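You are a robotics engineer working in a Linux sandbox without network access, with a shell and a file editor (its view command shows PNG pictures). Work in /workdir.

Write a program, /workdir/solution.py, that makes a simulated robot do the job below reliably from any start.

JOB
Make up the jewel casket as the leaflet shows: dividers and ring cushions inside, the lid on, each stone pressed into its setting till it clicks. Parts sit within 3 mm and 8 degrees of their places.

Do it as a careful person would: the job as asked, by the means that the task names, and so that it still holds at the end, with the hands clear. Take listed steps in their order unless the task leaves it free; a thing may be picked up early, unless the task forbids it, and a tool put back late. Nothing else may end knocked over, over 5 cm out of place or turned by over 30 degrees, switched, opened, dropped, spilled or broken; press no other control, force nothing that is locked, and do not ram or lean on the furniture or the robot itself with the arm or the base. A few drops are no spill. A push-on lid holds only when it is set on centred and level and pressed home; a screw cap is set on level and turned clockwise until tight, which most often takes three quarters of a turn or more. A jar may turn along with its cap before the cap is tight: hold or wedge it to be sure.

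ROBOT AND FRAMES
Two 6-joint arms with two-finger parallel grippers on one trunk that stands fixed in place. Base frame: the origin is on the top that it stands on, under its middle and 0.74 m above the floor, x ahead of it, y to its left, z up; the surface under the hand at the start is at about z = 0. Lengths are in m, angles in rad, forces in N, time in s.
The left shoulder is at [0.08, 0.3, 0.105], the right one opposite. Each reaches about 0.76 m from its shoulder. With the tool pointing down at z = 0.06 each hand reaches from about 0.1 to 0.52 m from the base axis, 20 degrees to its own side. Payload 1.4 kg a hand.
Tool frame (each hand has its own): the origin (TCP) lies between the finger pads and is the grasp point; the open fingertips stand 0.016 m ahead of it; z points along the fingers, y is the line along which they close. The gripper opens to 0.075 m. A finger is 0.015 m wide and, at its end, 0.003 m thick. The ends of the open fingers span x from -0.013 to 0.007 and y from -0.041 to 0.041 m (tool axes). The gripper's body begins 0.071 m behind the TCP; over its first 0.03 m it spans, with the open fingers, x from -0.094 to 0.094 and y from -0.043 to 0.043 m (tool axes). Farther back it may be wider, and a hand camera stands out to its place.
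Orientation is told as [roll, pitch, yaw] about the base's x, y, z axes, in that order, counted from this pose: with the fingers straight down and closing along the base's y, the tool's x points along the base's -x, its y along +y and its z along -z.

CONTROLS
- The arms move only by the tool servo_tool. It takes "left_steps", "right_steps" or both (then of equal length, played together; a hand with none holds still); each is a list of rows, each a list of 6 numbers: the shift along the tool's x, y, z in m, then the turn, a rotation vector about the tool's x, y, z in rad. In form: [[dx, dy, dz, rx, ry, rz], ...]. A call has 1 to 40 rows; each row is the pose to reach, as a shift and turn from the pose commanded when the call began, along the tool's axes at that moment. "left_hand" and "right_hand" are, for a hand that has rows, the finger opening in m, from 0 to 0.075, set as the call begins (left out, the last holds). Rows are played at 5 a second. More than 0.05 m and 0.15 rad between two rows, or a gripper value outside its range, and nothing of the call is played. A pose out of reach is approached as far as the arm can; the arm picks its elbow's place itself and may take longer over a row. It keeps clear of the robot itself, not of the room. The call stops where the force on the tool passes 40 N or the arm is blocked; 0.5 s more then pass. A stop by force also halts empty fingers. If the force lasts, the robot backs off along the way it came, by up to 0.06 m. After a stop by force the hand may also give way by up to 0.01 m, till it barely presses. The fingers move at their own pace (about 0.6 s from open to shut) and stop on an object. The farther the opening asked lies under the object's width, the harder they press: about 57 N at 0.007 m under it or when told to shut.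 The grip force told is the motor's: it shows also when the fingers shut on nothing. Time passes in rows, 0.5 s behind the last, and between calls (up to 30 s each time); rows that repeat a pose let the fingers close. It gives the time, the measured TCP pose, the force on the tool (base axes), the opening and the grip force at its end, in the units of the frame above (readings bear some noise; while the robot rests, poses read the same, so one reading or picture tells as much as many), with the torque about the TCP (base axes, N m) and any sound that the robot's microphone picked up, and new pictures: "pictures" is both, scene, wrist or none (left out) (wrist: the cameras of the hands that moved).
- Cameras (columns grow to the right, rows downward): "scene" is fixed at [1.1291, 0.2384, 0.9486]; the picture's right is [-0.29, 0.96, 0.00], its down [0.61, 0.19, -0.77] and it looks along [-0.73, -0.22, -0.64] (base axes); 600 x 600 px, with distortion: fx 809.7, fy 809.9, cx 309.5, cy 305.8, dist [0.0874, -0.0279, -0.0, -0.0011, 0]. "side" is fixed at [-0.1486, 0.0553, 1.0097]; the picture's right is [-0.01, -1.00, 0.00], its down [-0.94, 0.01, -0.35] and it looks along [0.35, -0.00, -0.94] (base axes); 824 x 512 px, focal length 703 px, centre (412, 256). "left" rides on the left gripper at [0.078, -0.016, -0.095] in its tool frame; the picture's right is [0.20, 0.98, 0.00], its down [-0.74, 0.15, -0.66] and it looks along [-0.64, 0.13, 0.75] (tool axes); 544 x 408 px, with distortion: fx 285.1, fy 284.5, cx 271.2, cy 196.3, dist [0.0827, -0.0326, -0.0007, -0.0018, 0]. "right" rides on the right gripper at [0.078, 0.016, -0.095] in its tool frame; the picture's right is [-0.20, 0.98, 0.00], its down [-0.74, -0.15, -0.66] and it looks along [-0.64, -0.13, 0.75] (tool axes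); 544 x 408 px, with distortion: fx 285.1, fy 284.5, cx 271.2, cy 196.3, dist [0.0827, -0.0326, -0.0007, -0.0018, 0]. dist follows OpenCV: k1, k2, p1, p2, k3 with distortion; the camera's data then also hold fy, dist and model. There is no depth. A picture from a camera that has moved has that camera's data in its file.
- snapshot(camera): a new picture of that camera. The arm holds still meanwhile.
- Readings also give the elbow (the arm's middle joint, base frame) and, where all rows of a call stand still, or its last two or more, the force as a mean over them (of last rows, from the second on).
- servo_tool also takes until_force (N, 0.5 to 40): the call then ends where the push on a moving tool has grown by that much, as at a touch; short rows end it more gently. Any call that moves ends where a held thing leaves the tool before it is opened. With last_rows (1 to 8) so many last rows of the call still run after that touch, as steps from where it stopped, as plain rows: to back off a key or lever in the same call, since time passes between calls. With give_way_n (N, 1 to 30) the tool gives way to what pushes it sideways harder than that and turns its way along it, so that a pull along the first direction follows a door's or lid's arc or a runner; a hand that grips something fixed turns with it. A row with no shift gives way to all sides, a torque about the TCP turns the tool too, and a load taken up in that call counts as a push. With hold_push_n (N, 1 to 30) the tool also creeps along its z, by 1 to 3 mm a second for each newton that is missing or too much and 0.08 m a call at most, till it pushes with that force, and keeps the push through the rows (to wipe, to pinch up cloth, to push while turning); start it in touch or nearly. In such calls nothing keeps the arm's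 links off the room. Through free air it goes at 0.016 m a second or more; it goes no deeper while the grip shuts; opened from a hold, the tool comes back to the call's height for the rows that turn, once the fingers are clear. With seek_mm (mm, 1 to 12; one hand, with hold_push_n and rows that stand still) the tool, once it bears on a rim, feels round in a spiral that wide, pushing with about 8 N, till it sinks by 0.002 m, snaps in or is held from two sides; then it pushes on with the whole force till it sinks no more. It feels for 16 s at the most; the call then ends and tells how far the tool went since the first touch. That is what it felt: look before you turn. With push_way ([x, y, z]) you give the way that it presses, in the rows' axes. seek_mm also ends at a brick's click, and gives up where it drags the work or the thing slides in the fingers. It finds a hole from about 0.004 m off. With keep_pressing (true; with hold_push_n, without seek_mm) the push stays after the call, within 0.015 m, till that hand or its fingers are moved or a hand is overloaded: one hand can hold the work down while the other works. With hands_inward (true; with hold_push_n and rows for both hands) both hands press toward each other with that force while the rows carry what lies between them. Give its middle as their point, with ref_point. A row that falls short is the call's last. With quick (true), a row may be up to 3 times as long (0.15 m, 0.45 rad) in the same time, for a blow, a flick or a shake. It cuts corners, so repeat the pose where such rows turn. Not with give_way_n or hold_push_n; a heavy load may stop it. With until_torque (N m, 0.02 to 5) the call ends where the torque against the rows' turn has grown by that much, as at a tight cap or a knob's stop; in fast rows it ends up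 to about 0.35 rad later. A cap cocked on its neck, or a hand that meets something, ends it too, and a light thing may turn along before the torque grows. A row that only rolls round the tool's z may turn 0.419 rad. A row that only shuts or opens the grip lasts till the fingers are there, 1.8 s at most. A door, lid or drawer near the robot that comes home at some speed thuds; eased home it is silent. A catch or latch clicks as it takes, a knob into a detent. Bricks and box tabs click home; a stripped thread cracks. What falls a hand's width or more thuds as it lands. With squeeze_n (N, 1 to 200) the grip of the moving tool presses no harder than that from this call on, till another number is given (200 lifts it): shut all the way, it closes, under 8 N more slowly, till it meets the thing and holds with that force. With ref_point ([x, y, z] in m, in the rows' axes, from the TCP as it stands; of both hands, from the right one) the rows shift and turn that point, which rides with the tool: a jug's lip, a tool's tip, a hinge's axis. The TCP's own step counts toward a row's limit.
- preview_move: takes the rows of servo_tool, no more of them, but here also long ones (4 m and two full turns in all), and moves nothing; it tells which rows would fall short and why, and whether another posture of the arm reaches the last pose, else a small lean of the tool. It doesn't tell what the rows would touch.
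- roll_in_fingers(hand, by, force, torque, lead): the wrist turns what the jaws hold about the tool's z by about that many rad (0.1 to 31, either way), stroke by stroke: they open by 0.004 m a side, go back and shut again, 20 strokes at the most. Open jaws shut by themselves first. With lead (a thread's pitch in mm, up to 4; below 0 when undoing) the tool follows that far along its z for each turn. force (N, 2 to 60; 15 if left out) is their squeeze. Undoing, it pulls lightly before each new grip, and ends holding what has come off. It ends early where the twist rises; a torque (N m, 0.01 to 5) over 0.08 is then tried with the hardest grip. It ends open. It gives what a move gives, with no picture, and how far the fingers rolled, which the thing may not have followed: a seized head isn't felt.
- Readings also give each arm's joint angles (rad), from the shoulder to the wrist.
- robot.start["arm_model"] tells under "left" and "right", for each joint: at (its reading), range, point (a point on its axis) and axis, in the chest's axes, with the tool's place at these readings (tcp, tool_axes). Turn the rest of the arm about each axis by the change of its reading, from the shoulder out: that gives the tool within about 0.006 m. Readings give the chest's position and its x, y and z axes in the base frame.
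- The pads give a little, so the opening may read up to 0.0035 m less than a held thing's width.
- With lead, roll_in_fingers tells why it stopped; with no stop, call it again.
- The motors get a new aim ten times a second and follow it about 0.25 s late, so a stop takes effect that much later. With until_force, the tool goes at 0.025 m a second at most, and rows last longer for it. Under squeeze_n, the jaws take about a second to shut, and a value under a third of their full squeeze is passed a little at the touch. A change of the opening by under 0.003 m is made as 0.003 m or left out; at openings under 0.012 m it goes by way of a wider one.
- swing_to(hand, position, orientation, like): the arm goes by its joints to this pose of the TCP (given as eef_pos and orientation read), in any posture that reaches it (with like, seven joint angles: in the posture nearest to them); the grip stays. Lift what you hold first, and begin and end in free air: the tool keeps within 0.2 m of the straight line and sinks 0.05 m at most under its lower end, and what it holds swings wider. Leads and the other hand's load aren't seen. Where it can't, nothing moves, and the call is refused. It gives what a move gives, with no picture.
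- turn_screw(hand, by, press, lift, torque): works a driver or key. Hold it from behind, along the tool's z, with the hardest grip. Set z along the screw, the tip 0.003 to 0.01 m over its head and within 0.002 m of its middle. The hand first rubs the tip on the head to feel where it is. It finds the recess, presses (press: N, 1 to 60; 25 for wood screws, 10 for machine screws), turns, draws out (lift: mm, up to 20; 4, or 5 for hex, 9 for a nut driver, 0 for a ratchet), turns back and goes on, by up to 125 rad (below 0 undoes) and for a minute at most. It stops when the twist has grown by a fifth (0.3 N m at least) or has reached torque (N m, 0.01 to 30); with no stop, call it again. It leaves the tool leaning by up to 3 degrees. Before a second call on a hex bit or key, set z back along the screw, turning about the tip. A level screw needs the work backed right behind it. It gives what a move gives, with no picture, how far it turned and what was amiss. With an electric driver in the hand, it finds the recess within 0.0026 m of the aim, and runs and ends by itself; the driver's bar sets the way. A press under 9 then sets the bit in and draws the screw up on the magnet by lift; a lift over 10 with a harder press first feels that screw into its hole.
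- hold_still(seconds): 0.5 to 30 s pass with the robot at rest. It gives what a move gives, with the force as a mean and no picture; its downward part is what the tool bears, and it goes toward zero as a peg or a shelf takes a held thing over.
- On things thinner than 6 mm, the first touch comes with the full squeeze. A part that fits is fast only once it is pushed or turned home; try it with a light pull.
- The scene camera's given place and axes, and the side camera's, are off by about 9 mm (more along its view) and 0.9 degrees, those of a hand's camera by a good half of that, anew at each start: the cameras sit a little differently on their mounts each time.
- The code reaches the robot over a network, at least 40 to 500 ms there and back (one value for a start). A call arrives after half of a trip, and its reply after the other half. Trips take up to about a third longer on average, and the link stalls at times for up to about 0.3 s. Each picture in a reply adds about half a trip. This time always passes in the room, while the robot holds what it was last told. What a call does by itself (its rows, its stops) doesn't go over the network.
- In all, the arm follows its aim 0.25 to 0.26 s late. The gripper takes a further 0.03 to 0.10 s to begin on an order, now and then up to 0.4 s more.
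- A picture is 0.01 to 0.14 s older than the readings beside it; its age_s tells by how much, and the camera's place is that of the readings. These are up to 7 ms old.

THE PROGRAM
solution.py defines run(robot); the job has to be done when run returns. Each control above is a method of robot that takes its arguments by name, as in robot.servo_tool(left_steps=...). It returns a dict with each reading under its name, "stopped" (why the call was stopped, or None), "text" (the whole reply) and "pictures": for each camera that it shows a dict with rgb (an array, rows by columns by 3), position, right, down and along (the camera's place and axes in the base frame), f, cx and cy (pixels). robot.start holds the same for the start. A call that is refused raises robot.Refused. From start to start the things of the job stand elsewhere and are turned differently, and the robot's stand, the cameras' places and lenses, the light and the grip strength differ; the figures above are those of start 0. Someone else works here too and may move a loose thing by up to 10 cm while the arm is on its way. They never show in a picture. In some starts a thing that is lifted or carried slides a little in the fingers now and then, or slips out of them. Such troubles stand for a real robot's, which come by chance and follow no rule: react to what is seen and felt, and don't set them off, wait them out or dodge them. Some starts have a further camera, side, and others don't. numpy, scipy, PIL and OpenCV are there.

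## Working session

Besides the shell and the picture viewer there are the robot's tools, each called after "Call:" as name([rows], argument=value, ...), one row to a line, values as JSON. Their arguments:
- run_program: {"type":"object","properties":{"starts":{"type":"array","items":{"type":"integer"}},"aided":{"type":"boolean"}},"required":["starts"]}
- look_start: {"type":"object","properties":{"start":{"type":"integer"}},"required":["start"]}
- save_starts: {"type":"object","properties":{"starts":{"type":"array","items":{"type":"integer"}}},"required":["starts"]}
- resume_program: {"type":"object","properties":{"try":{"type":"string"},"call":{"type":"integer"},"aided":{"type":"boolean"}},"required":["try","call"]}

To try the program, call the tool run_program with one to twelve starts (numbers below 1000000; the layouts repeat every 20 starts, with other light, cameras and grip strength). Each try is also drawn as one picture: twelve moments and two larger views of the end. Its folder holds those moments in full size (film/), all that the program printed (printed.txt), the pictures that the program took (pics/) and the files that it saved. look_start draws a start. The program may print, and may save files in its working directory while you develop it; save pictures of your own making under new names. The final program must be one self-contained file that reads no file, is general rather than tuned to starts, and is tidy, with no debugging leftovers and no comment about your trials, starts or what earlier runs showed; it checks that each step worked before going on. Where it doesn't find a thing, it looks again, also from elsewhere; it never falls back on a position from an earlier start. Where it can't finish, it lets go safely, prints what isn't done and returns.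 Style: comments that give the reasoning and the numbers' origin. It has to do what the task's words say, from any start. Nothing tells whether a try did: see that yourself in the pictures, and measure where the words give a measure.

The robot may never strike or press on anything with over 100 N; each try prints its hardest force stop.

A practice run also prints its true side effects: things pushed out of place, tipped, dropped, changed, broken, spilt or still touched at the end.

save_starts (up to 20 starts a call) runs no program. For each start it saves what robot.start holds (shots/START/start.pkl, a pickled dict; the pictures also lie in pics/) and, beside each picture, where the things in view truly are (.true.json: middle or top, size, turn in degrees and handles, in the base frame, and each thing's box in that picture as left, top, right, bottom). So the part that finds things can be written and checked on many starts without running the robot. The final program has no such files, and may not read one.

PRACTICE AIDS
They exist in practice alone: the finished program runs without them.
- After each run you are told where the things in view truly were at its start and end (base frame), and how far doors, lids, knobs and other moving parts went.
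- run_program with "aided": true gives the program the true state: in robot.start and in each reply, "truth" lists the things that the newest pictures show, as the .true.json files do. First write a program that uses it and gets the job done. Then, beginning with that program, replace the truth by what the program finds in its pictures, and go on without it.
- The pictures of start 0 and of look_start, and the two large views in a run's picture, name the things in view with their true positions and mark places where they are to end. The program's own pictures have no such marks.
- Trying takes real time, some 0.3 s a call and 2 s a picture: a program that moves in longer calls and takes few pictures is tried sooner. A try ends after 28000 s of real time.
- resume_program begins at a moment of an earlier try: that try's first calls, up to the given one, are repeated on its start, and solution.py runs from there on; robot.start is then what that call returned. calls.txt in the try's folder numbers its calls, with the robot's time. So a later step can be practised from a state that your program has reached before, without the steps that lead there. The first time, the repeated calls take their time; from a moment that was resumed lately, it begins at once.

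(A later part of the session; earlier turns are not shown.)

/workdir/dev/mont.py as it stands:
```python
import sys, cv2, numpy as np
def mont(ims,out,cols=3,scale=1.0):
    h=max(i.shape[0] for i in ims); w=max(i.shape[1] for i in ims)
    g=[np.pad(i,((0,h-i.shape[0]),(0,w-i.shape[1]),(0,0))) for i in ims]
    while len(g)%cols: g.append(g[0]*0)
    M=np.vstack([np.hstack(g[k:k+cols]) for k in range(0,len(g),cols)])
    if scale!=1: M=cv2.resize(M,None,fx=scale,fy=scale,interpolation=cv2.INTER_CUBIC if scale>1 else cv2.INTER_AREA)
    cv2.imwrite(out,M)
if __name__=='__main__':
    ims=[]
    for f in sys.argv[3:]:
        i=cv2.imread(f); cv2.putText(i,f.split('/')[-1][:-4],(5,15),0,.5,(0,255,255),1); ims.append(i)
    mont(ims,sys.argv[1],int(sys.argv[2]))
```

```bash
cd /workdir && cat src/60_bench* src/70_planner*
```

```text
# ---------------------------------------------------------------- the bench

TABLE_CELLS = np.array(list(itertools.product(np.arange(-0.28, 0.29, 0.02),
                                              np.arange(-0.54, 0.55, 0.02), [MAT_TOP])))


class Bench:
    """What is known of the bench and the things on it, and the looking that keeps it known."""

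    def __init__(self, robot):
        self.arms = [Arm(robot, 'right'), Arm(robot, 'left')]
        self.casket = np.eye(4)  # it has about 1 mm of play in its frame
        self.lid = None  # the part, once it is on the casket
        self.leaflet = None
        self.parts = []
        self.glimpses = []  # what looked like a part, but was too far off or not wholly in view
        self.clips = []

    def loose(self, kind):
        return [part for part in self.parts if part.kind is kind and part.seat is None]

    def free_seats(self, kind):
        taken = [part.seat for part in self.parts if part.kind is kind]
        return [seat for seat in range(len(kind.seats)) if seat not in taken]

    def seat_pose(self, kind, seat):
        return (self.lid.place if kind in STONES else self.casket) @ kind.seats[seat]

    def missing(self, kind):
        return len(self.loose(kind)) < len(self.free_seats(kind))

    # ------------------------------------------------------------ what is in the way

    def furniture(self):
        """The tall things. Until the leaflet is located, it counts as wide and near."""
        things = [box(self.arms[0].calibration.base, radius, None, 0, top)  # the robot's mast
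                  for radius, top in ((50, 45), (40, 95), (22, 1000))]
        for arm in self.arms:
            things += [box(pose(arm.foot), 40, None, 0, 60), box(pose(arm.foot), 55, None, 60, 160)]
        place, half = (flat(0.135, 0), 300) if self.leaflet is None else (self.leaflet, 215)
        easel = place @ pose(turn=(0, LEAFLET_LEAN, 0)) @ pose((0.1, 0, 0))
        workbench = flat(0, 0.78)  # stands on the table, 0.27 m beyond the end of the mat
        return things + [box(easel, 102, half, -100, LEAFLET_LENGTH / MM),
                         box(workbench, 600, 200, 0, 165)]

    def floors(self):
        """The level tops that a part may rest on."""
        inside = (box(self.lid.place, 68, 46.65, -28, 8.5) if self.lid
                  else box(self.casket, 42, 64, 12, 16))
        return [TABLE_BOX, MAT_BOX, inside] + FRAME_BARS

    def walls(self):
        return four_walls(self.casket, 47, 69, 5, 46)

    def obstacles(self, but=None):
        """All that stands still, but for one part."""
        parts = [part for part in self.parts if part is not but and part.hold is None]
        return (self.furniture() + self.floors() + self.walls() + self.clips
                + [obstacle for part in parts for obstacle in part.obstacles()])

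    # ------------------------------------------------------------ moving the arms about

    def park(self, arm):
        """Brings an arm out to its own side, clear of the other one and of the workbench."""
        outward = 1 if arm.side == 'left' else -1
        aside = np.clip(0.5 - abs(arm.foot[1]), 0, 0.1) if arm.placed else 0.05
        place = tool_pose(arm.foot + (FREE_RADIUS, outward * aside, 0.16), outward * aside * 6)
        if length(arm.tool[:3, 3] - place[:3, 3]) > 0.03:
            arm.swing(arm.posture(place), self.furniture() if self.leaflet is not None else [])

    def make_way(self, arm):
        for other in self.arms:
            if other is not arm:
                self.park(other)

    def go(self, arm, target, **options):
        self.make_way(arm)
        arm.travel(target, self.furniture(), **options)

    # ------------------------------------------------------------ looking

    def look(self, arm):
        """Takes a picture and learns all that it can tell."""
        view = arm.picture()
        clear = view
        if arm.load is not None:
            arm.load.place = arm.tool @ arm.load.hold
            clear = view.without([arm.load.corners], 8)
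        self._track(arm, clear)
        view.camera = clear.camera
        if arm.load is not None:
            arm.load.place = arm.tool @ arm.load.hold
        self._follow_casket(clear)
        self._follow_parts(clear)
        return view

    def alone(self, part, view):
        """The view without the part's twins, whose patches of colour might merge with its own."""
        return view.without([other.corners for other in self.parts
                             if other.kind is part.kind and other is not part], 2)

    def locate(self, part, views):
        neighbours = self.walls() + self.clips + [
            obstacle for other in self.parts if other is not part for obstacle in other.obstacles(0)]
        return part.locate([self.alone(part, view) for view in views], self.floors(), neighbours)

    def _track(self, arm, view):
        """Corrects the arm's calibration by the outlines of the mat and the frame. Two thirds of
        them usually match; if fewer do, the calibration may be worse than it believes."""
        untouched = all(part.seat is None and part.hold is None for part in self.parts)
        marks = [MAT, FRAME] + ([OPENING] + RIBS if untouched else [])
        ahead = carry_twist(pose(-apply(arm.tool, (0, 0, 0.05))))[:3]

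        def fit_within(doubt):
            pixels = np.sqrt(np.linalg.eigvalsh(ahead @ doubt @ ahead.T).max()) * view.focal[0] / 0.2
            reaches = [reach for reach in (20, 14, 10) if reach < 5 * pixels] + [6, 4, 3, 2, 2]
            return Fit([view], marks, np.eye(4), doubt, reaches, hidden_on_bench)

        fit = fit_within(arm.calibration.doubt(arm.angles))
        if fit.share < 0.6:
            wider = fit_within(arm.calibration.doubt(arm.angles) * 30)
            note('    wider', None, None, share=round(fit.share, 2), wider=round(wider.share, 2))  #D
            if wider.share > fit.share + 0.2:
                fit = wider
                arm.calibration.covariance *= 30
        before = arm.tool  #D
        if fit.count > 30 and fit.share > 0.3:
            arm.calibration.correct(arm.angles, fit)
            view.camera = arm.tool @ arm.mount
        note('    track', arm, before, n=fit.count, share=round(fit.share, 2))  #D

    def _follow_casket(self, view):
        """Fits the casket, or the lid on it, to this very view. What is left of the calibration's
        error then shifts hand and target alike."""
        covariance = spread((MM, MM, 0.4 * MM), np.array([0.15, 0.15, 0.6]) * DEG)
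        fitted = [part for part in self.parts if part.seat is not None]
        if length(view.eye) > 0.3:
            return
        if self.lid:
            stones = [part.corners for part in fitted if part.kind in STONES]
            guess = level(self.lid.place, LID.seats[0][2, 3])
            fit = Fit([view.without(stones, 2)], BEZELS, guess, covariance, (5, 3, 2, 2))
        else:
            fit = Fit([view], [OPENING] + RIBS, level(self.casket, 0), covariance, (5, 3, 2, 2),
                      hidden_on_bench)
        note('    casket', None, None, lid=bool(self.lid), n=fit.count, share=round(fit.share, 2), at=to_twist(fit.place) * np.r_[[1e3] * 3, [1 / DEG] * 3])  #D
        if fit.count < 40 or fit.share < 0.35:
            return
        if self.lid:
            self.lid.place = fit.place
        else:
            self.casket = fit.place
        for part in fitted:
            if part is not self.lid and (part.kind in STONES) == bool(self.lid):
                part.place = self.seat_pose(part.kind, part.seat)

    def _follow_parts(self, view):
        """Keeps the list of loose parts true, since someone may move them."""
        floors, screens = self.floors(), self.walls() + self.furniture()
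        for part in [part for part in self.parts if part.seat is None and part.hold is None]:
            if part.follow(view, floors):
                part.misses = 0
            elif part.share_in_sight(view, self.obstacles(part)) > 0.8:
                part.misses += 2 if length(part.middle - view.eye) < 0.22 else 1
                if part.misses >= 2:
                    note('    lost', None, None, kind=part.kind.name, at=part.middle * 1e3)  #D
                    self.parts.remove(part)
        spotted = [part for kind in [CUSHION] + STONES if self.free_seats(kind)
                   for part in spot_lumps(view, kind, floors)]
        if any(self.missing(kind) for kind in DIVIDERS):
            spotted += spot_dividers(view)
        if self.missing(LID):
            spotted += spot_lid(view)
        for part in spotted:
            if self._known(part, view) or any(screen.hides(part.middle, view.eye, 3 * MM)
                                              for screen in screens):
                continue
            if part.whole and part.confirm(view, floors):
                note('    new', None, None, kind=part.kind.name, at=part.middle * 1e3)  #D
                self._add(part)
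            elif self._unexplained(part):
                note('    glimpse', None, None, kind=part.kind.name, at=part.middle * 1e3)  #D
                self.glimpses.append(part)

    def _unexplained(self, glimpse):
        return self.missing(glimpse.kind) and all(
            obstacle.distance(glimpse.middle) > 12 * MM
            for part in self.parts for obstacle in part.obstacles())

    def _known(self, part, view):
        """Whether what was spotted is a known part, or a mere reflection in a known stone."""
        ray = unit(part.middle - view.eye)
        return any(length(np.cross(other.middle - view.eye, ray))
                   < min(other.kind.radius, 0.02) + 5 * MM * (other.kind is part.kind)
                   for other in self.parts if other.kind is part.kind or other.kind in STONES)

    def _add(self, part):
        self.parts.append(part)
        if part.kind in DIVIDERS:  # it stands in two clips, which stay behind
            self.clips += [box(part.place @ flat(end * (part.kind.size[0] - 10 * MM), 0), 7, 8.5, 0, 8)
                           for end in (-1, 1)]

    # ------------------------------------------------------------ searching

    def _place(self, arm, view):
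        """If a view shows the whole casket, the arm works in the bench frame from then on.
        Gives whether it does, and else where a part of the casket was glimpsed."""
        place, share = spot_casket(view, (0.3, 0))
        fit = Fit([view], [OPENING, FRAME], place, spread(0.01, 0.08), (14, 10, 7, 5, 3),
                  hidden_on_bench)
        if share > 0.6 and fit.share > 0.5:
            middle = apply(fit.place, UP * 0.03)
            arm.calibration.base = inverse(flat(*middle[:2], 0, yaw_of(fit.place)))
            arm.placed = True
            view.camera = arm.tool @ arm.mount
            self._track(arm, view)
            arm.balance_colours(view)
        return arm.placed, [place[:3, 3]] if share > 0.15 else []

    def _find_casket(self, arm):
        """Looks for the casket, at first in the base frame."""
        # Both arms have to reach it, so it stands near the middle line, about 0.3 m ahead.
        guesses = ([apply(inverse(other.calibration.base), (0, 0, 0))
                    for other in self.arms if other.placed]
                   + [np.array([0.29, y, 0]) for y in (-0.07, 0.08, -0.22, 0.22)])
        for _ in range(9):
            angles = arm.aim_at(guesses.pop(0), 0.17) if guesses else None
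            if angles is None:
                continue
            arm.swing(angles, [], gap=WIDE_OPEN)
            view = arm.picture()
            placed, hints = self._place(arm, view)
            if placed:
                return view
            guesses = hints + guesses
        raise Trouble(f'the {arm.side} camera did not find the casket')

    def _chances(self, view, points=TABLE_CELLS, size=15 * MM):
        """For each point, the chance that a view finds a part of this half length there. It has to
        show it whole. Up to 0.27 m away, nine in ten are recognised; at 0.37 m, hardly any."""
        around = points + np.c_[oval(size, size, 6), np.zeros(6)][:, None]
        shown = view.shows(view.project(around), 10).all(0)
        for screen in [CASKET_BOX] + self.furniture():
            shown[shown] = ~screen.hides(points[shown], view.eye, 8 * MM)
        return shown * np.clip(9 * (0.37 - length(points - view.eye)), 0, 0.9)

    def _stands(self):
        """Postures all over the bench to look from, each with its arm and the view it would give."""
        furniture = self.furniture()
        for arm in self.arms:
            blank, hand = arm.blank_view(), arm.hand()
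            for x, y, roll in itertools.product((-0.2, -0.13, -0.06, 0.02, 0.1),
                                                np.arange(-0.4, 0.41, 0.1), (-1.3, 0, 1.3)):
                aim = np.array([x, y, 0])
                angles = arm.aim_at(aim, 0.16, roll) if 0.13 < length(aim - arm.foot) < 0.46 else None
                if angles is not None and clearance(arm.calibration.tool(angles), hand, furniture) > 0.02:
                    view = copy.copy(blank)
                    view.camera = arm.calibration.tool(angles) @ arm.mount
                    yield arm, angles, view

    def _roam(self, weights):
        """Moves one hand at a time to where it shows a glimpsed part, or else the most of what is
        still unseen, and yields its arm. The weights tell how much each cell of the table matters."""
        stands, arm = list(self._stands()), None
        chances = [self._chances(view) for _, _, view in stands]
        weights = weights * np.all([thing.distance(TABLE_CELLS) > 0 for thing in self.furniture()], 0)
        while stands:
            gains = np.array(chances) @ weights / weights.sum()
            self.glimpses = [part for part in self.glimpses if self._unexplained(part)]
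            if self.glimpses:
                part = self.glimpses.pop()
                gains += [self._chances(view, part.middle[None], part.kind.size[0])[0] * 5
                          for _, _, view in stands]
            best = np.argmax(gains * [1.5 if other is arm else 1 for other, _, _ in stands])
            arm, angles, _ = stands.pop(best)
            weights = weights * (1 - chances.pop(best))
            self.make_way(arm)
            arm.swing(angles, self.furniture(), gap=WIDE_OPEN)
            yield arm

    def survey(self):
        """Locates the casket, the leaflet and, as far as possible, every part."""
        views = []
        for arm in self.arms:
            views.append(self._find_casket(arm))
            self.park(arm)
        stops = self._roam(0.05 + (np.abs(TABLE_CELLS[:, :2]) < (0.2, 0.4)).all(1))
        for arm in itertools.islice(stops, 8):
            views.append(arm.picture())
            self._track(arm, views[-1])
        self.leaflet = spot_leaflet(views)
        for view in views:
            self._follow_parts(view)
        for _ in range(14):
            if any(self.missing(kind) for kind in KIT):
                self.look(next(stops))

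    def search(self, kind, near):
        """Looks for a part that is not where it was, from there outward. With others of its kind
        at hand, the search is only to learn whether it lies in their way, and ends sooner."""
        stops = self._roam(1 / (0.1 + length(TABLE_CELLS - near)) ** 3)
        for _ in range(5 if self.loose(kind) else 24):
            if self.missing(kind):
                self.look(next(stops))
        if not self.loose(kind):
            raise Trouble(f'no {kind.name} is to be seen')


# ---------------------------------------------------------------- choosing grips and places

MOST_LEAN = 43 * DEG  # beyond it, the gripper's body reaches as low as the fingertips
SPARES = (16 * MM, 7 * MM)  # how much wider than a part the fingers open: if there is room, if not
RELEASE = 6 * MM  # how much wider they open to let go
HOVER = 30 * MM  # the height over a part or a seat from which the hand takes its aim

Pick = collections.namedtuple('Pick', 'score arm tool width gap direct lean')
Put = collections.namedtuple('Put', 'tool seat turn')


def lean_in(hold):
    """The angle between the fingers and the upright of the part that they hold."""
    return np.arccos(np.clip(-hold[..., 2, 2], -1, 1))


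def release_height(kind, hold):
    """How high over its seat a part is let go. The fingers find no room beside a cushion, so
    they stay 2 mm over the dividers, and it falls the rest of the way."""
    tips = apply(inverse(hold), [(7 * MM, 0, FINGERTIP), (-5 * MM, 0, FINGERTIP)])[..., 2].min(-1)
    return (LONG_DIVIDER.size[2] + 2 * MM - tips) * (kind is CUSHION)


class Planner:
    """Chooses the arm, the grip and the place. A part that one grip cannot bring home, because it
    lies on its side or out of one arm's reach, is set down on the mat on its way."""

    def __init__(self, bench):
        self.bench = bench

    @staticmethod
    def rate(arm, tools, gap, lead, obstacles):
        """Rates tool poses up to 1, by the room that the joints and the hand have left, and
        as -inf where they have too little, there or a lead higher up."""
        scores = np.full(len(tools), -np.inf)
        index = np.flatnonzero(tools[:, 2, 2] < -np.cos(MOST_LEAN))
        if len(index):
            margins = np.minimum(*(arm.reach(raised(tools[index], up), gap)[1] for up in (0, lead)))
            index, margins = index[margins > LIMIT_MARGIN], margins[margins > LIMIT_MARGIN]
        if len(index):
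            hand = arm.hand(gap)
            tips = apply(tools[index], (0, 0, FINGERTIP))[:, 2].min()
            # Heights are known best, so the fingertips may come closer to what lies below them.
            below = clearance(tools[index], hand, [o for o in obstacles if o.top < tips], 2 * MM)
            beside = clearance(tools[index], hand, [o for o in obstacles if o.top >= tips], 8 * MM)
            quality = np.min([margins / 0.15, beside / (8 * MM), np.minimum(below / (2 * MM) + 0.2, 1)], 0)
            scores[index] = np.where(np.minimum(below, beside) > 0.8 * MM, quality, -np.inf)
        return scores

    def _rate_puts(self, arm, part, holds, widths):
        """Tool poses and their scores for each hold, free seat and turn of the part."""
        kind, bench = part.kind, self.bench
        seats = bench.free_seats(kind)
        goals = np.array([bench.seat_pose(kind, seat) for seat in seats])[:, None] @ kind.turns
        holds = holds[:, None, None]
        tools = raised(goals @ inverse(holds), release_height(kind, holds))
        scores = self.rate(arm, tools.reshape(-1, 4, 4), max(widths) + RELEASE, kind.lead,
                           bench.obstacles(part)).reshape(tools.shape[:3])
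        # The lid's pinch is weak against twisting, and the others' against a push from aside.
        scores[lean_in(holds[:, 0, 0]) > 25 * DEG] = -np.inf
        return tools, scores, seats

    def put(self, arm, part):
        """The best way to a seat with the part held as it is, or None."""
        if abs(part.hold[1, 2]) > np.sin(6 * DEG):
            return None
        tools, scores, seats = self._rate_puts(arm, part, part.hold[None], [arm.gap + MM])
        seat, turn = np.unravel_index(scores.argmax(), scores.shape[1:])
        if not np.isfinite(scores.max()):
            return None
        return Put(tools[0, seat, turn], seats[seat], part.kind.turns[turn])

    def prospects(self, part):
        """For each arm and grip, the score of the best way to a seat."""
        grips = part.kind.grips
        fine = [k for k, grip_ in enumerate(grips) if not grip_.rough and lean_in(grip_.pose) < 25 * DEG]
        holds = inverse(np.array([grips[k].pose for k in fine]))
        prospects = {arm: np.full(len(grips), -np.inf) for arm in self.bench.arms}
        for arm in self.bench.arms:
            scores = self._rate_puts(arm, part, holds, [grips[k].width for k in fine])[1]
            prospects[arm][fine] = scores.max((1, 2))
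        return prospects

    def pick(self, part, prospects, place=None, shunned=()):
        """The best way to take a part where it lies or would lie, or None. Ways like the shunned
        picks, which have failed, come last."""
        kind, obstacles = part.kind, self.bench.obstacles(part)
        place = part.place if place is None else place
        poses, widths, _, faults = (np.array(column) for column in zip(*kind.grips))
        picks = []
        for arm, spare, width in itertools.product(self.bench.arms, SPARES, set(widths)):
            if length(place[:3, 3] - arm.foot) > 0.62:
                continue
            own = np.tile(np.flatnonzero(widths == width), len(kind.turns))
            tools = place @ np.repeat(kind.turns, (widths == width).sum(), 0) @ poses[own]
            scores = self.rate(arm, tools, width + spare, 12 * MM, obstacles)
            direct = np.isfinite(prospects[arm][own])
            scores = np.where(direct, np.minimum(scores, prospects[arm][own]) + 3, scores)
            scores -= faults[own] + 0.3 * (spare < SPARES[0])
            scores -= 0.12 * np.minimum(angle_between(arm.tool, tools), 1)  # saves turning about
            for failed in shunned:
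                scores -= (failed.arm is arm) * (angle_between(failed.tool, tools) < 20 * DEG)
            k = scores.argmax()
            picks.append(Pick(scores[k], arm, tools[k], width, width + spare, direct[k],
                              lean_in(poses[own[k]])))
        best = max(picks, key=lambda pick: pick.score, default=None)
        return best if best and np.isfinite(best.score) else None

    def _free_spots(self, part, arms):
        """Places on the mat with room for a part, those that both arms reach easily first."""
        spots = np.array(list(itertools.product(np.arange(-0.1, 0.101, 0.02),
                                                np.arange(-0.28, 0.281, 0.02), [MAT_TOP + 5 * MM])))
        reach = length(part.kind.size[:2])
        room = np.min([obstacle.distance(spots) for obstacle in self.bench.obstacles(part)
                       if obstacle.top > MAT_TOP + MM], 0) - reach
        inside = (MAT_HALF - np.abs(spots[:, :2])).min(1) - reach
        strain = np.max([np.abs(length(spots - arm.foot) - 0.28) for arm in arms], 0)
        order = np.argsort(strain - 2 * np.minimum(room, 0.04))
        return [spots[k] * (1, 1, 0) for k in order if room[k] > 8 * MM and inside[k] > 0]

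    def stop(self, arm, part):
        """The tool pose at which to set the held part down so that its next grip is a better one.

        Let go with up to 32 degrees of tilt, a stone or cushion falls on its foot (it tips over at
        about 45). If the hand cannot lean far enough for that, the part is laid on its side.
        """
        kind, prospects = part.kind, self.prospects(part)
        finishers = [other for other in self.bench.arms if np.isfinite(prospects[other]).any()]
        pitches = np.arange(-42, 43, 3) * DEG
        tilts = tilt_of(np.array([tool_pose((0, 0, 0), 0, pitch) for pitch in pitches]) @ part.hold)
        costs = np.where(tilts < (32 if len(kind.rests) > 1 else 6) * DEG, tilts,
                         1 + np.abs(tilts - 90 * DEG) if len(kind.rests) > 1 else np.inf)
        turned = np.array([[tool_pose((0, 0, 0), yaw, pitch) for pitch in pitches]
                           for yaw in np.arange(0, 360, 20) * DEG]).reshape(-1, 4, 4)
        costs, held = np.tile(costs, len(turned) // len(pitches)), turned @ part.hold
        shifts = -apply(held, kind.middle)
        shifts[:, 2] = MAT_TOP - apply(held, kind.corners)[..., 2].min(1)
        helper = arm if arm in finishers or not finishers else finishers[0]
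        options, obstacles = [], self.bench.obstacles(part)
        for spot in self._free_spots(part, [arm, helper])[:40:2]:
            tools = pose(spot + shifts) @ turned
            scores = self.rate(arm, tools, arm.gap + RELEASE + MM, 8 * MM, obstacles) / 6 - costs
            for k in np.argsort(-scores)[:12:3]:
                if not np.isfinite(scores[k]):
                    break
                lying = tools[k] @ part.hold
                upright = costs[k] < 1
                rest = flat(*spot[:2], MAT_TOP, yaw_of(lying)) if upright else lying
                pick = self.pick(part, prospects, rest)
                if pick:
                    good = pick.direct if upright else pick.lean < 66 * DEG
                    options.append((scores[k] + good + 0.2 * min(pick.score - 3 * pick.direct, 0.5), tools[k]))
                    if good and upright and pick.score > 3.3 and scores[k] + costs.min() > -0.25:
                        return tools[k]
            if len(options) >= 24:
                break
        return max(options, key=lambda option: option[0])[1] if options else None

    def touch(self, arm, part, gap):
        """The tool pose that sets the fingertips on the middle of a seated part's top. On a divider
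        they stand crosswise, since they would slide off its edge otherwise."""
        top = apply(part.place, UP * part.kind.size[2])
        beside = part.place[:3, 0] * (0 if part.kind is CUSHION else 11 * MM)  # of the crossing
        tools = np.array([tool_pose(top + beside * side, yaw, pitch) for side in (-1, 1)
                          for yaw in np.arange(0, 360, 15) * DEG
                          for pitch in np.array([-12, -6, 0, 6, 12]) * DEG])
        tools = pose(tools[:, :3, 3] - apply(tools, (0, 0, FINGERTIP))) @ tools
        tools = raised(tools, top[2] - apply(tools, arm.hand(gap))[..., 2].min(1))
        others = [thing for thing in self.bench.obstacles(part) if thing.top > top[2] + 4 * MM]
        scores = self.rate(arm, tools, gap, 12 * MM, others) - angle_between(arm.tool, tools) / 4
        scores += np.minimum(np.abs(tools[:, :3, 1] @ part.place[:3, 0]), 0.75) * 2 * (part.kind is not CUSHION)
        scores -= length(tools[:, :3, 3] - arm.tool[:3, 3]) * 5
        if not np.isfinite(scores.max()):
            raise Trouble('the fingers cannot get at its top')
        return tools[scores.argmax()]

    def side_view(self, arm, part, eyes, elevation=33 * DEG):
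        """A tool pose from which the camera sees a part close, from low down, and from another side
        than the given eyes do. Outlines from two sides tell how the part lies."""
        obstacles, others = self.bench.obstacles(), self.bench.obstacles(part)
        tools = np.array([pose(part.middle, UP * yaw) @ tool_pose((-back, 0, height), 0, pitch)
                          for yaw in np.arange(0, 360, 20) * DEG for back in (0, 0.03)
                          for height in (0.04, 0.06, 0.085)
                          for pitch in np.array([-34, -20, 0, 20]) * DEG])
        scores = self.rate(arm, tools, WIDE_OPEN, 0, obstacles)
        scores[clearance(tools, arm.hand(), obstacles) < 0.012] = -np.inf
        view = arm.blank_view()
        for k in np.flatnonzero(np.isfinite(scores)):
            view.camera = tools[k] @ arm.mount
            sight = view.eye - part.middle
            apart = min([length(unit(sight) - unit(eye - part.middle)) for eye in eyes] + [0.85])
            scores[k] = (scores[k] / 2 + apart - abs(np.arcsin(unit(sight)[2]) - elevation)
                         - 3 * length(sight) + 2 * part.share_in_sight(view, others))
        if not np.isfinite(scores.max()):
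            raise Trouble(f'no camera gets near the {part.kind.name}')
        return tools[scores.argmax()]
```

```bash
cd /workdir && cat src/80_job* dev/trace.py dev/full.py dev/loc.py dev/tr.sh dev/lg.py
```

```text
# ---------------------------------------------------------------- the job

ATTEMPTS = 7  # for each part
ALL_ROUND = [np.r_[way, 0] for radius in (1.2, 2.5) for way in oval(radius, radius, 8)[[0, 4, 2, 6, 1, 5, 3, 7]] * MM]


class Job:
    """Fits the parts one by one. Each is taken, brought to its seat, put in and checked."""

    def __init__(self, robot):
        self.bench = Bench(robot)
        self.planner = Planner(self.bench)
        self.last = None  # the part that was last worked on
        self.source = None  # the tool's pose when it was taken
        self.shunned = []

    def make_up(self):
        self.bench.survey()
        for kind in KIT:
            while self.bench.free_seats(kind):
                self._fit_one(kind)

    def _fit_one(self, kind):
        self.shunned, failures, stops = [], 0, 0
        while failures < ATTEMPTS and stops < ATTEMPTS:
            try:
                if failures:
                    self.free_hands()
                arm, part, direct = self._take(kind)
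                if direct and self._bring_home(arm, part):
                    print(f'{kind.name}: fitted')
                    return
                stops += 1
                self._set_down(arm, part)
            except Trouble as trouble:
                print(f'{kind.name}: {trouble}')
                failures += 1
        raise Trouble(f'the {kind.name} could not be fitted')

    # ------------------------------------------------------------ taking a part

    def _next_part(self, kind):
        near = np.zeros(3) if self.last is None else self.last.middle
        if self.bench.missing(kind):
            self.bench.search(kind, near)
        return min(self.bench.loose(kind), key=lambda part: part.tries + length(part.middle - near))

    def _take(self, kind):
        """Looks at a part from the side and then from over the grip, until the grip that is best
        for what the views show is the one that the hand is over. Then takes it."""
        bench, views = self.bench, []
        part = self.last = self._next_part(kind)
        note('take', None, None, kind=kind.name, at=part.middle * 1e3)  #D
        prospects = self.planner.prospects(part)
        arm = min(bench.arms, key=lambda arm: length(arm.foot - part.middle))
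        for _ in range(7):
            pick = self.planner.pick(part, prospects, shunned=self.shunned)
            eyes = [view.eye for view in views]
            if pick:
                arm, over = pick.arm, raised(pick.tool, HOVER)
                note('  pick', arm, over, score=round(pick.score, 2), lean=round(pick.lean / DEG), gap=pick.gap * 1e3, part=part)  #D
                if (len(views) > 1 and length(over[:3, 3] - arm.tool[:3, 3]) < 12 * MM
                        and angle_between(over, arm.tool) < 25 * DEG and abs(arm.gap - pick.gap) < 2.5 * MM):
                    self.shunned.append(pick)
                    return arm, part, self._grasp(pick, part) and pick.direct
                eyes.append(apply(over, arm.mount[:3, 3]))
            if pick and views:
                bench.go(arm, over, gap=pick.gap)
            else:
                bench.go(arm, self.planner.side_view(arm, part, eyes), gap=WIDE_OPEN)
            views.append(bench.look(arm))
            if part not in bench.parts:
                raise Trouble('it is no longer where it was')
            if not bench.locate(part, views[-3:]):
                views = views[-1:] if bench.locate(part, views[-1:]) else []
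        part.tries += 1
        raise Trouble('no sure grip was found')

    def _grasp(self, pick, part):
        """Closes the fingers on a part and lifts it. Gives whether it lies flat between them."""
        arm = pick.arm
        tolerance = np.array([1.5, 3, 1] if part.kind in STONES else [2.5, 4, 1.5]) * MM
        for height in (11, 7, 7, 7):  # the arm may overshoot, and can only go down exactly
            arm.move(raised(pick.tool, height * MM), stride=0.01)
            if arm.lower(pick.tool) > 1.5 * MM:
                raise Trouble('the fingers came down on something')
            if (np.abs(apply(inverse(arm.tool), pick.tool[:3, 3])) < tolerance).all():
                break
        # Closing centres the part between the pads; along them, it stays where it lay.
        offset = to_twist(inverse(arm.tool) @ pick.tool) * (1, 0, 1, 0, 1, 0)
        arm.set_gap(0, squeeze_n=part.kind.squeeze)
        note('  closed', arm, pick.tool, gap=round(arm.gap * 1e3, 1), width=pick.width * 1e3)  #D
        if arm.gap < 0.4 * pick.width:
            raise Trouble('the fingers closed on nothing')
        arm.load, arm.load_gap = part, arm.gap
        part.hold = from_twist(offset) @ inverse(pick.tool) @ part.place
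        self.source = arm.tool
        self._check_hold(arm, part)  #D
        arm.move(raised(arm.tool, 20 * MM), stride=0.006)
        return arm.gap < pick.width + 0.5 * MM

    def _check_hold(self, arm, part):
        """Looks, and compares the part in the fingers with how it was taken."""
        view = self.bench.look(arm)
        seen = part.in_hand(self.bench.alone(part, view), arm.tool)
        note('  hold', None, None, part=part, slid=None if seen is None else np.r_[(apply(seen, part.kind.middle) - apply(part.hold, part.kind.middle)) * 1e3, to_twist(seen @ inverse(part.hold))[3:] / DEG], gap=round(arm.gap * 1e3, 1))  #D
        if seen is not None and part.kind is LID:
            part.hold = seen

    def _let_go(self, arm):
        """Opens the fingers a little, and rises."""
        arm.ease()
        part = arm.unload()
        arm.set_gap(max(arm.gap + RELEASE + 4 * MM * (part.kind is CUSHION), 0.013), squeeze_n=200)
        arm.move(raised(arm.tool, HOVER), stride=0.008)

    def _set_down(self, arm, part):
        """Sets a part on a free place of the mat, to be taken anew; failing that, where it was."""
        for _ in range(3):
            tool = self.planner.stop(arm, part)
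            on_mat = tool is not None
            tool = tool if on_mat else self.source
            note('set down', arm, tool, tilt=round(tilt_of(tool @ part.hold) / DEG), on_mat=on_mat)  #D
            self.bench.go(arm, raised(tool, HOVER))
            self._check_hold(arm, part)
            others = [thing for other in self.bench.parts if other is not part for thing in other.obstacles()]
            if clearance(tool @ part.hold, part.kind.corners, others) > 2 * MM:
                break
        if on_mat:
            tool = raised(tool, MAT_TOP - apply(tool @ part.hold, part.kind.corners)[:, 2].min())
        arm.move(raised(tool, 9 * MM), stride=0.01)
        arm.lower(raised(tool, -MM))
        self._let_go(arm)
        if on_mat and tilt_of(part.place) < 40 * DEG:
            part.place = level(part.place, MAT_TOP)
        self.shunned = []
        self.bench.look(arm)

    def free_hands(self):
        """After trouble: gets rid of what is held without dropping it, and rises."""
        for arm in sorted(self.bench.arms, key=lambda arm: arm.load is None):
            arm.ease()
            if arm.load is not None:
                arm.rise()
                self._set_down(arm, arm.load)
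            if arm.gap < 0.013:
                arm.set_gap(0.013, squeeze_n=200)
            arm.rise()

    # ------------------------------------------------------------ putting a part in

    def _bring_home(self, arm, part):
        """Puts the held part into a seat, unless it needs another grip. Gives whether it did.
        A divider is tried more often, since it stands poorly outside its clips."""
        for _ in range(5 if part.kind in DIVIDERS else 2):
            put = self.planner.put(arm, part)
            if put is None:
                break
            try:
                self._put_in(arm, part, put)
                return True
            except Trouble as trouble:
                if arm.load is None:
                    raise
                print(f'{part.kind.name}: {trouble}')
                arm.ease()
                arm.rise()
        return False

    def _put_in(self, arm, part, put):
        kind, bench = part.kind, self.bench

        def tool_at(height, along=0.0, pitch=0.0):
            """The tool's pose with the part this far from its seat, by the newest view."""
            return (bench.seat_pose(kind, put.seat) @ put.turn
                    @ pose((along, 0, height), (0, pitch, 0)) @ inverse(part.hold))

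        note('put', arm, put.tool, seat=put.seat)  #D
        drop = release_height(kind, part.hold)
        start = kind.lead + drop
        bench.go(arm, tool_at(start + 0.025))
        self._check_hold(arm, part)
        arm.move(tool_at(start + 9 * MM), stride=0.008)
        self._check_hold(arm, part)
        if kind in DIVIDERS:
            self._slot_divider(arm, part, tool_at)
        elif kind is CUSHION:
            if arm.lower(tool_at(drop), ALL_ROUND) > 3 * MM:
                raise Trouble('it does not go in between the dividers')
        elif kind is LID:
            if arm.lower(tool_at(0), ALL_ROUND) > 2 * MM:
                raise Trouble('it does not go into the rim')
            for force in (6, 12, 12, 6):
                arm.creep(tool_at(0), force)
        else:
            self._snap_stone(arm, tool_at(0))
        note('  in', arm, tool_at(0))  #D
        self._let_go(arm)
        self._confirm(arm, part, put)

    def _slot_divider(self, arm, part, tool_at):
        """The divider is only 1 mm shorter than the casket, and the rim has no chamfer. So one end
        dips in first and is pushed to its wall; then the other end is sure to clear the rim.
        Further down, the ends find their slots between the ribs, again one after the other.
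        Heights are counted from the seat: the rim is 30 mm over it, and the ribs 21.7 mm."""
        dip = 2.5 * MM / part.kind.size[0]
        end = max((1, -1), key=lambda end: arm.reach(tool_at(33 * MM, 0, end * dip)[None])[1][0])
        across = tool_at(0)[:3, 1]
        feel = [across * shift * MM for shift in (1.2, -1.2, 2.4, -2.4)]
        if arm.lower(tool_at(29 * MM, -2.5 * MM * end, end * dip)) > 1.5 * MM:
            raise Trouble('it does not clear the rim')
        for along in (0, 2, 3.5, 3.5):
            arm.creep(tool_at(29 * MM, along * MM * end, end * dip))
            note('      wall', arm, tool_at(29 * MM, 0, end * dip))  #D
        if arm.lower(tool_at(25.5 * MM, 2 * MM * end, end * dip / 3)) > 1.5 * MM:
            raise Trouble('it does not clear the rim')
        # With that end at its wall, the divider is half a millimetre off the middle.
        shift = (inverse(tool_at(0) @ part.hold) @ arm.tool @ part.hold)[0, 3] - 0.5 * MM * end
        part.hold = part.hold @ pose((-shift, 0, 0))
        arm.ease()
        self.bench.look(arm)
        for height, pitch, push in ((20.5, end * dip * 0.8, 1), (16, 0, 1), (0, 0, 3)):
            if arm.lower(tool_at(height * MM, 0, pitch), feel, push) > 2 * MM:
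                raise Trouble('it does not go into its slots')

    def _snap_stone(self, arm, seated):
        """Lowers a stone into the mouth of its setting, 1.8 mm over the seat, and presses harder and
        harder until it clicks. The robot stops at 40 N."""
        arm.heard = ''
        arm.lower(raised(seated, 1.5 * MM))
        for aside in [np.zeros(3)] + ALL_ROUND[:8]:
            for force in (3, 8, 13, 18, 23, 28, 33):
                arm.creep(pose(aside) @ seated, force, RUBBING_LAG if force < 5 else MOST_LAG)
                note('      press', arm, seated, force=force, heard=arm.heard)  #D
                if 'snap' in arm.heard:
                    return
        raise Trouble('it does not click')

    def _confirm(self, arm, part, put):
        """Counts a part as fitted once touch or sight shows it in its seat."""
        kind, bench = part.kind, self.bench
        seat = bench.seat_pose(kind, put.seat) @ put.turn
        if kind in DIVIDERS or kind is CUSHION:
            part.place = seat
            excess = self._press_top(arm, part)
            note('  top', None, None, excess=round(excess * 1e3, 1))  #D
            if not -4 * MM < excess < 1.5 * MM:  # the arm's flex makes it read about 1 mm low
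                raise Trouble(f'its top is {excess / MM:.0f} mm off')
        elif kind is LID:
            view = bench.look(arm)
            if not part.locate([view], [box(seat, 1, 1, -1, 0)]):
                raise Trouble('it is not to be seen on the casket')
            note('  lid', None, None, off=to_twist(inverse(seat) @ part.place) * np.r_[[1e3] * 3, [1 / DEG] * 3])  #D
            if length(part.place[:3, 3] - seat[:3, 3]) > 2.5 * MM or angle_between(part.place, seat) > 2 * DEG:
                raise Trouble('it does not sit in the rim')
            bench.lid, seat = part, part.place
        part.seat, part.place = put.seat, seat
        if kind in STONES:
            view = bench.look(arm)
            note('  done', None, None, part=part)  #D
            if part.blob_in(view) is None:
                part.seat = None
                raise Trouble('it is not to be seen in its setting')

    def _press_top(self, arm, part):
        """Presses a part home with the fingertips. Gives how much higher than due its top is."""
        gap = 0.016 if part.kind is CUSHION else 0.0
        tool = self.planner.touch(arm, part, gap)
        arm.move(raised(tool, HOVER), stride=0.01, gap=gap)
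        self.bench.look(arm)
        arm.move(raised(tool, 9 * MM), stride=0.01)
        arm.lower(raised(tool, -5 * MM), push=3)
        excess = arm.tool[2, 3] - tool[2, 3]
        note('  touch', arm, tool, across=round(abs(tool[:3, 1] @ part.place[:3, 0]), 2))  #D
        arm.ease()
        arm.move(raised(arm.tool, HOVER), stride=0.01)
        return excess

    def undone(self):
        return [f'{len(self.bench.free_seats(kind))} x {kind.name}'
                for kind in KIT if self.bench.free_seats(kind)]


def run(robot):
    job = Job(robot)
    try:
        job.make_up()
    except (Trouble, robot.Refused) as trouble:
        print(f'Stopped, because {trouble}. Not fitted: {", ".join(job.undone())}.')
    try:
        job.free_hands()
        for arm in job.bench.arms:
            job.bench.park(arm)
    except (Trouble, robot.Refused) as trouble:
        print(f'The hands could not withdraw fully, because {trouble}.')


import pickle, traceback, time
np.set_printoptions(suppress=True,linewidth=250,precision=1,floatmode='fixed')
class Logged:
    def __init__(s,r): s.r=r; s.start=r.start; s.Refused=r.Refused; s.log=[('start',{},r.start,'')]; s.tag=''; s.truth=r.start.get('truth'); s.origin=None
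    def __getattr__(s,n):
        def f(**k):
            o=getattr(s.r,n)(**k); s.log.append((n,k,o,s.tag))
            if o.get('pictures') and 'truth' in o: s.truth=o['truth']
            if o.get('stopped') or o.get('heard'): note('!!',None,None,stopped=o.get('stopped'),heard=o.get('heard'))
            return o
        return f
def note(tag,arm,target,**k):
    s='%4d %s'%(len(LOG.log)-1,tag)
    if arm is not None:
        t=arm.tool; s+=' %s d%s r%s'%(arm.side[0],(t[:3,3]-target[:3,3])*1e3,to_twist(t@inverse(target))[3:]/DEG)
        if tag.startswith('      '): s+=' F%s'%np.array(arm.reply[arm.side+'_ft_force'])
        else: s+=' at%s'%np.round(t[:3,3]*1e3).astype(int)
    p=k.pop('part',None)
    if p is not None:
        s+=' est%s y%.0f t%.0f'%(p.middle*1e3,yaw_of(p.place)/DEG,tilt_of(p.place)/DEG)
        T=[t for t in LOG.truth or [] if p.kind.name in t['name']]
        if T and LOG.origin is not None:
            t=min(T,key=lambda t:length(t['centre']-LOG.origin-p.middle)); s+=' true%s y%.0f t%.0f'%(np.round((t['centre']-LOG.origin)*1e3).astype(int),t['yaw'],t['tilt'])
    TRACE.write(s+''.join(' %s=%s'%i for i in k.items())+'\n'); TRACE.flush()
_print=print
def print(*a):
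    note('** '+' '.join(map(str,a)),None,None)
    if 'fitted' not in str(a[0]) or 'Stopped' in str(a[0]): _print(len(LOG.log)-1,*a)
_look=Bench.look
def _logged_look(s,arm):
    v=_look(s,arm); VIEWS[len(LOG.log)-1]=dict(side=arm.side,camera=v.camera,tool=arm.tool,gap=arm.gap,gain=arm.gain,parts=[(p.kind.name,p.place,p.hold,p.seat) for p in s.parts],casket=s.casket); return v
Bench.look=_logged_look
_run=run
def run(robot):
    global LOG,TRACE,VIEWS
    LOG=Logged(robot); t=time.process_time(); TRACE=open('trace.txt','w'); VIEWS={}
    L=[u for u in robot.start.get('truth') or [] if 'long' in u['name']]
    if L: LOG.origin=np.array(L[0]['centre'])+[.085,-.2,-.023]
    try: experiment(LOG)
    except Exception: _print(" | ".join(l.strip() for l in traceback.format_exc().splitlines() if l.startswith("  File") or not l.startswith(" "))[-330:])
    _print('calls',len(LOG.log),'pics',sum(len(l[2].get('pictures') or ()) for l in LOG.log),'cpu %.0f'%(time.process_time()-t))
    import cv2
    for l in LOG.log:
        for h,p in (l[2].get('pictures') or {}).items(): p.pop('rgb',None) if h in('scene','side') else p.update(rgb=cv2.imencode('.png',p['rgb'])[1])
    pickle.dump((LOG.log,VIEWS,LOG.origin),open('log.pkl','wb'))
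experiment=_run
from lg import *
import re
def cases(pattern):
    for f in sorted(glob.glob(f'/workdir/runs/{pattern}*/trace.txt')):
        run=f.split('/')[3]; L,V,O=load_log(run); cur=None; out=[]
        for l in open(f):
            if not l.split() or not l.split()[0].isdigit(): continue
            i=int(l.split()[0])
            if l[5:].startswith('take'):
                kind=l.split('kind=')[1].split(' at')[0]; at=np.array([float(x) for x in re.search(r'at=\[(.*?)\]',l).group(1).split()])*MM
                cur=dict(run=run,kind=KINDS[kind],at=at,start=i,idx=[]) if not KINDS[kind].marks else None
                if cur: out.append(cur)
            elif cur and ('  closed' in l or '**' in l or '  result' in l): cur=None
            elif cur and ' track ' in l and i in V and i not in cur['idx']: cur['idx'].append(i)
        for c in out:
            if not c['idx']: continue
            T=[t for i in c['idx'] for t in L[i][2].get('truth',[]) if c['kind'].name in t['name']]
            if not T: continue
            t=min(T,key=lambda t:length(t['centre']-O-c['at']))
            if length(t['centre']-O-c['at'])>.02: continue
            c.update(true=np.array(t['centre'])-O,tilt=t['tilt'],yaw=t['yaw'],views=[view_of(L,V,i) for i in c['idx'][:4]])
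            B=Bench.__new__(Bench); B.casket=V[c['idx'][0]]['casket']; B.lid=None; B.parts=[]; B.clips=[]; B.leaflet=None; B.furniture=lambda:[]
            for n,p,h,se in V[c['idx'][0]]['parts']:
                q=(Panel if KINDS[n].marks else Lump)(KINDS[n],p); q.seat=se
                if n=='lid' and se is not None: B.lid=q
                if not(q.kind is c['kind'] and length(q.middle-c['at'])<.012): B.parts.append(q)
            c['part']=Lump(c['kind'],pose(c['at']-c['kind'].middle)); B.parts.append(c['part']); c['bench']=B
            yield c
def crop(c,k,size=34,scale=3,draw=True):
    v=c['views'][k]; px=v.project(c['true']).astype(int); s=size if c['kind'] is not CUSHION else size*2
    x0,y0=np.clip(px-s,0,(544-2*s,408-2*s)); 
    return overlay(v,[([Solid(c['kind'].corners,'')],c['part'].place)] if draw else [],scale*size/s,(x0,y0,x0+2*s,y0+2*s),text='%s:%d'%(c['run'][9:],c['idx'][k]))
if __name__=='__main__':
    import common; notes=[]
    common.note=lambda *a,**k: notes.append(k)
    for g in (Lump.locate.__globals__,): g['note']=common.note
    n=bad=0
    for pat in sys.argv[1:]:
      for c in cases(pat):
        p,B=c['part'],c['bench']; res=[]; wrong=False
        for k in range(len(c['views'])):
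            notes.clear(); p.follow(c['views'][k],B.floors()) if k==0 else None
            ok=B.locate(p,c['views'][:k+1][-3:]); t=tilt_of(p.place)/DEG; e=(p.middle-c['true'])*1e3
            m=notes[-1] if notes else {}
            res.append('%s%3.0f %s'%('' if ok else 'NO',t,' '.join('%s'%v for kk,v in m.items() if kk not in('kind','tilt'))))
            if k>=1 and (not ok or abs(t-c['tilt'])>(8 if c['tilt']<60 else 15) or length(e[:2])>3): wrong=True
        n+=1; bad+=wrong
        if wrong or (c['tilt']>4 and 'ALL' in os.environ): print('X' if wrong else ' ',c['run'][1:3]+'/'+c['run'][9:],c['idx'][0],c['kind'].name[:4],'T%d'%c['tilt'],'|'.join(res),np.round(e).astype(int))
    print(n,'cases',bad,'bad')
#!/bin/bash
# tr.sh RUN [from to] [level]: level 0 = steps only, 1 = + looks, 2 = everything
f=/workdir/runs/$1/trace.txt; a=${2:-0}; b=${3:-99999}; l=${4:-0}
awk -v a=$a -v b=$b -v l=$l '{n=$1+0; if(n<a||n>b) next; s=substr($0,6); match(s,/^ */); d=RLENGTH; if(l==0&&d>=4) next; if(l==1&&(d>=6||s~/track|casket lid/)) next; print}' $f | sed 's/  */ /g; s/\[ /[/g; s/ aside=\[0.0 0.0 0.0\]//; s/stopped=None //' | cut -c1-190
from common import *
def load_log(run):
    L,V,O=pickle.load(open(f'/workdir/runs/{run}/log.pkl','rb')); return L,V,O
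def rgb(p): return cv2.imdecode(p['rgb'],1) if p['rgb'].ndim!=3 else p['rgb']
def history(L,side):
    """per call: index, commanded joint angles, read joint angles"""
    st=L[0][2]; ch=Chain(st['arm_model'][side],np.array(st['chest position']))
    def read(o):
        rough=np.array(o[side+'_joint angles'])[JOINTS]; return ch.solve(readpose(o,side),rough)[0]
    q=read(st); C=ch.forward(q)[0]; out=[(0,q,q)]; qc=q
    for i,(n,k,o,_) in enumerate(L):
        if side+'_steps' not in k: continue
        C=C@from_twist(np.array(k[side+'_steps'][-1])); q=read(o)
        if o['stopped']: C=ch.forward(q)[0]
        qc=ch.solve(C,q)[0]; out.append((i,qc,q))
    return ch,out
KINDS={k.name:k for k in KIT}
def view_of(L,V,i):
    (h,p),=L[i][2]['pictures'].items(); p=dict(p,rgb=rgb(p)); d=V.get(i)
    v=View(p,d['gain'] if d else np.ones(3))
    if d:
        v.camera=d['camera']; v=v.without([apply(d['tool'],c) for c in [s.corners for s in finger_solids(d['gap'])]+[HAND_FACE]],3)
    return v
def truth(L,O,i,name=''):
    return [(t['name'],np.round((np.array(t['centre'])-O)*1e3).astype(int).tolist(),t['yaw'],t['tilt']) for t in L[i][2].get('truth',[]) if name in t['name']]
```

```bash
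cd /workdir && cat dev/common.py | head -60; cat dev/pics.py; time python3 dev/loc.py 018
```

```text
import sys,glob,pickle,os
sys.path.insert(0,'/workdir/dev')
for _f in sorted(glob.glob('/workdir/src/[0-9]*.py')): exec(compile(open(_f).read(),_f,'exec'),globals())
from mont import mont
VERBOSE=0
def note(tag,arm,target,**k):
    if VERBOSE: print(tag,k)
np.set_printoptions(suppress=True,linewidth=200,precision=3)
def mount0(h):
    s=1 if h=='right' else -1
    z=np.array([-.6435,-s*.1335,.7537]);x=np.array([-s*.2028,.9792,0]);M=pose([.0778,s*.0162,-.095]);M[:3,:3]=Rotation.from_matrix(np.c_[x,np.cross(z,x),z]).as_matrix();return M
def readpose(o,h): r=o[h+'_orientation']; return tool_pose(o[h+'_eef_pos'],r[2],r[1],r[0])
def overlay(view,items,s=1.5,crop=None,gamma=.8,text=''):
    x0,y0,x1,y1=crop or (0,0,544,300)
    im=cv2.resize((255*(np.clip(view.rgb[y0:y1,x0:x1,::-1],0,255)/255.)**gamma).astype('uint8'),None,fx=s,fy=s,interpolation=cv2.INTER_CUBIC)
    for solids,place in items:
        for so in solids:
            p,_=outline(apply(place,so.corners),view.eye,3/285/s*1.5)
            for u in view.project(p):
                u=(u-[x0,y0]+.5)*s-.5
                if 0<=u[0]<im.shape[1]-1 and 0<=u[1]<im.shape[0]-1: im[int(round(u[1])),int(round(u[0]))]=(0,255,255)
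    cv2.putText(im,str(text),(3,13),0,.45,(0,255,255),1)
    return im
def scatter(x,y,c=None,size=(420,380),title=''):
    x,y=np.asarray(x,float),np.asarray(y,float); im=np.full((size[1],size[0],3),255,np.uint8)
    n=lambda v:(v-v.min())/(np.ptp(v)+1e-12); col=cv2.applyColorMap((n(np.asarray(c,float))*255).astype(np.uint8)[None],cv2.COLORMAP_JET)[0] if c is not None else np.zeros((len(x),3))
    for a,b,k in zip(n(x),n(y),col): cv2.circle(im,(int(40+a*(size[0]-50)),int(size[1]-25-b*(size[1]-45))),2,tuple(int(u) for u in k),-1)
    for t,p in ((title,(60,12)),('%.3g'%x.min(),(35,size[1]-8)),('%.3g'%x.max(),(size[0]-45,size[1]-8)),('%.3g'%y.min(),(0,size[1]-25)),('%.3g'%y.max(),(0,25))): cv2.putText(im,t,p,0,.4,(0,0,0),1)
    return im
from lg import *
# pics.py RUN cols scale crop(x0,y0,x1,y1|-) idx...   (believed parts drawn when env O=1)
L,V,O=load_log(sys.argv[1]);ims=[];s=float(sys.argv[3]);c=(0,0,544,408) if sys.argv[4]=='-' else eval(sys.argv[4])
for i in map(int,sys.argv[5:]):
    v=view_of(L,V,i); items=[]
    if os.environ.get('O') and i in V: items=[([Solid(KINDS[n].corners,'')],p) for n,p,h,se in V[i]['parts']]
    ims.append(overlay(v,items,s,c,text=i))
mont(ims,'/workdir/tmp/m.png',int(sys.argv[2]))
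X 18/22 39 cush T41  32 [31] 99 21|NO 32 |NO 32 [31, 28] 394 101 [  0 -22  -1]
X 18/27 76 cush T35 NO  0 [18] 160 5|NO  0 [18, 32] 283 4|NO  0  [  0 -12  -8]
X 18/32 58 carn T44 136 [36] 19 3|136 [36, 33] 33 0| 41 [36, 33, 28] 49 37 [0 0 1]
X 18/35 90 cush T31 NO  0 |NO  0 [19, 31] 424 20|NO  0 [19, 31, 23] 794 9 [ 9 -1 -8]
X 18/38 39 carn T90  90 [36] 29 3|100 [36, 32] 80 2| 90 [36, 32, 36] 96 49 [-1  1  0]
44 cases 5 bad
real	0m14.094s
user	0m13.759s
sys	0m0.521s
```

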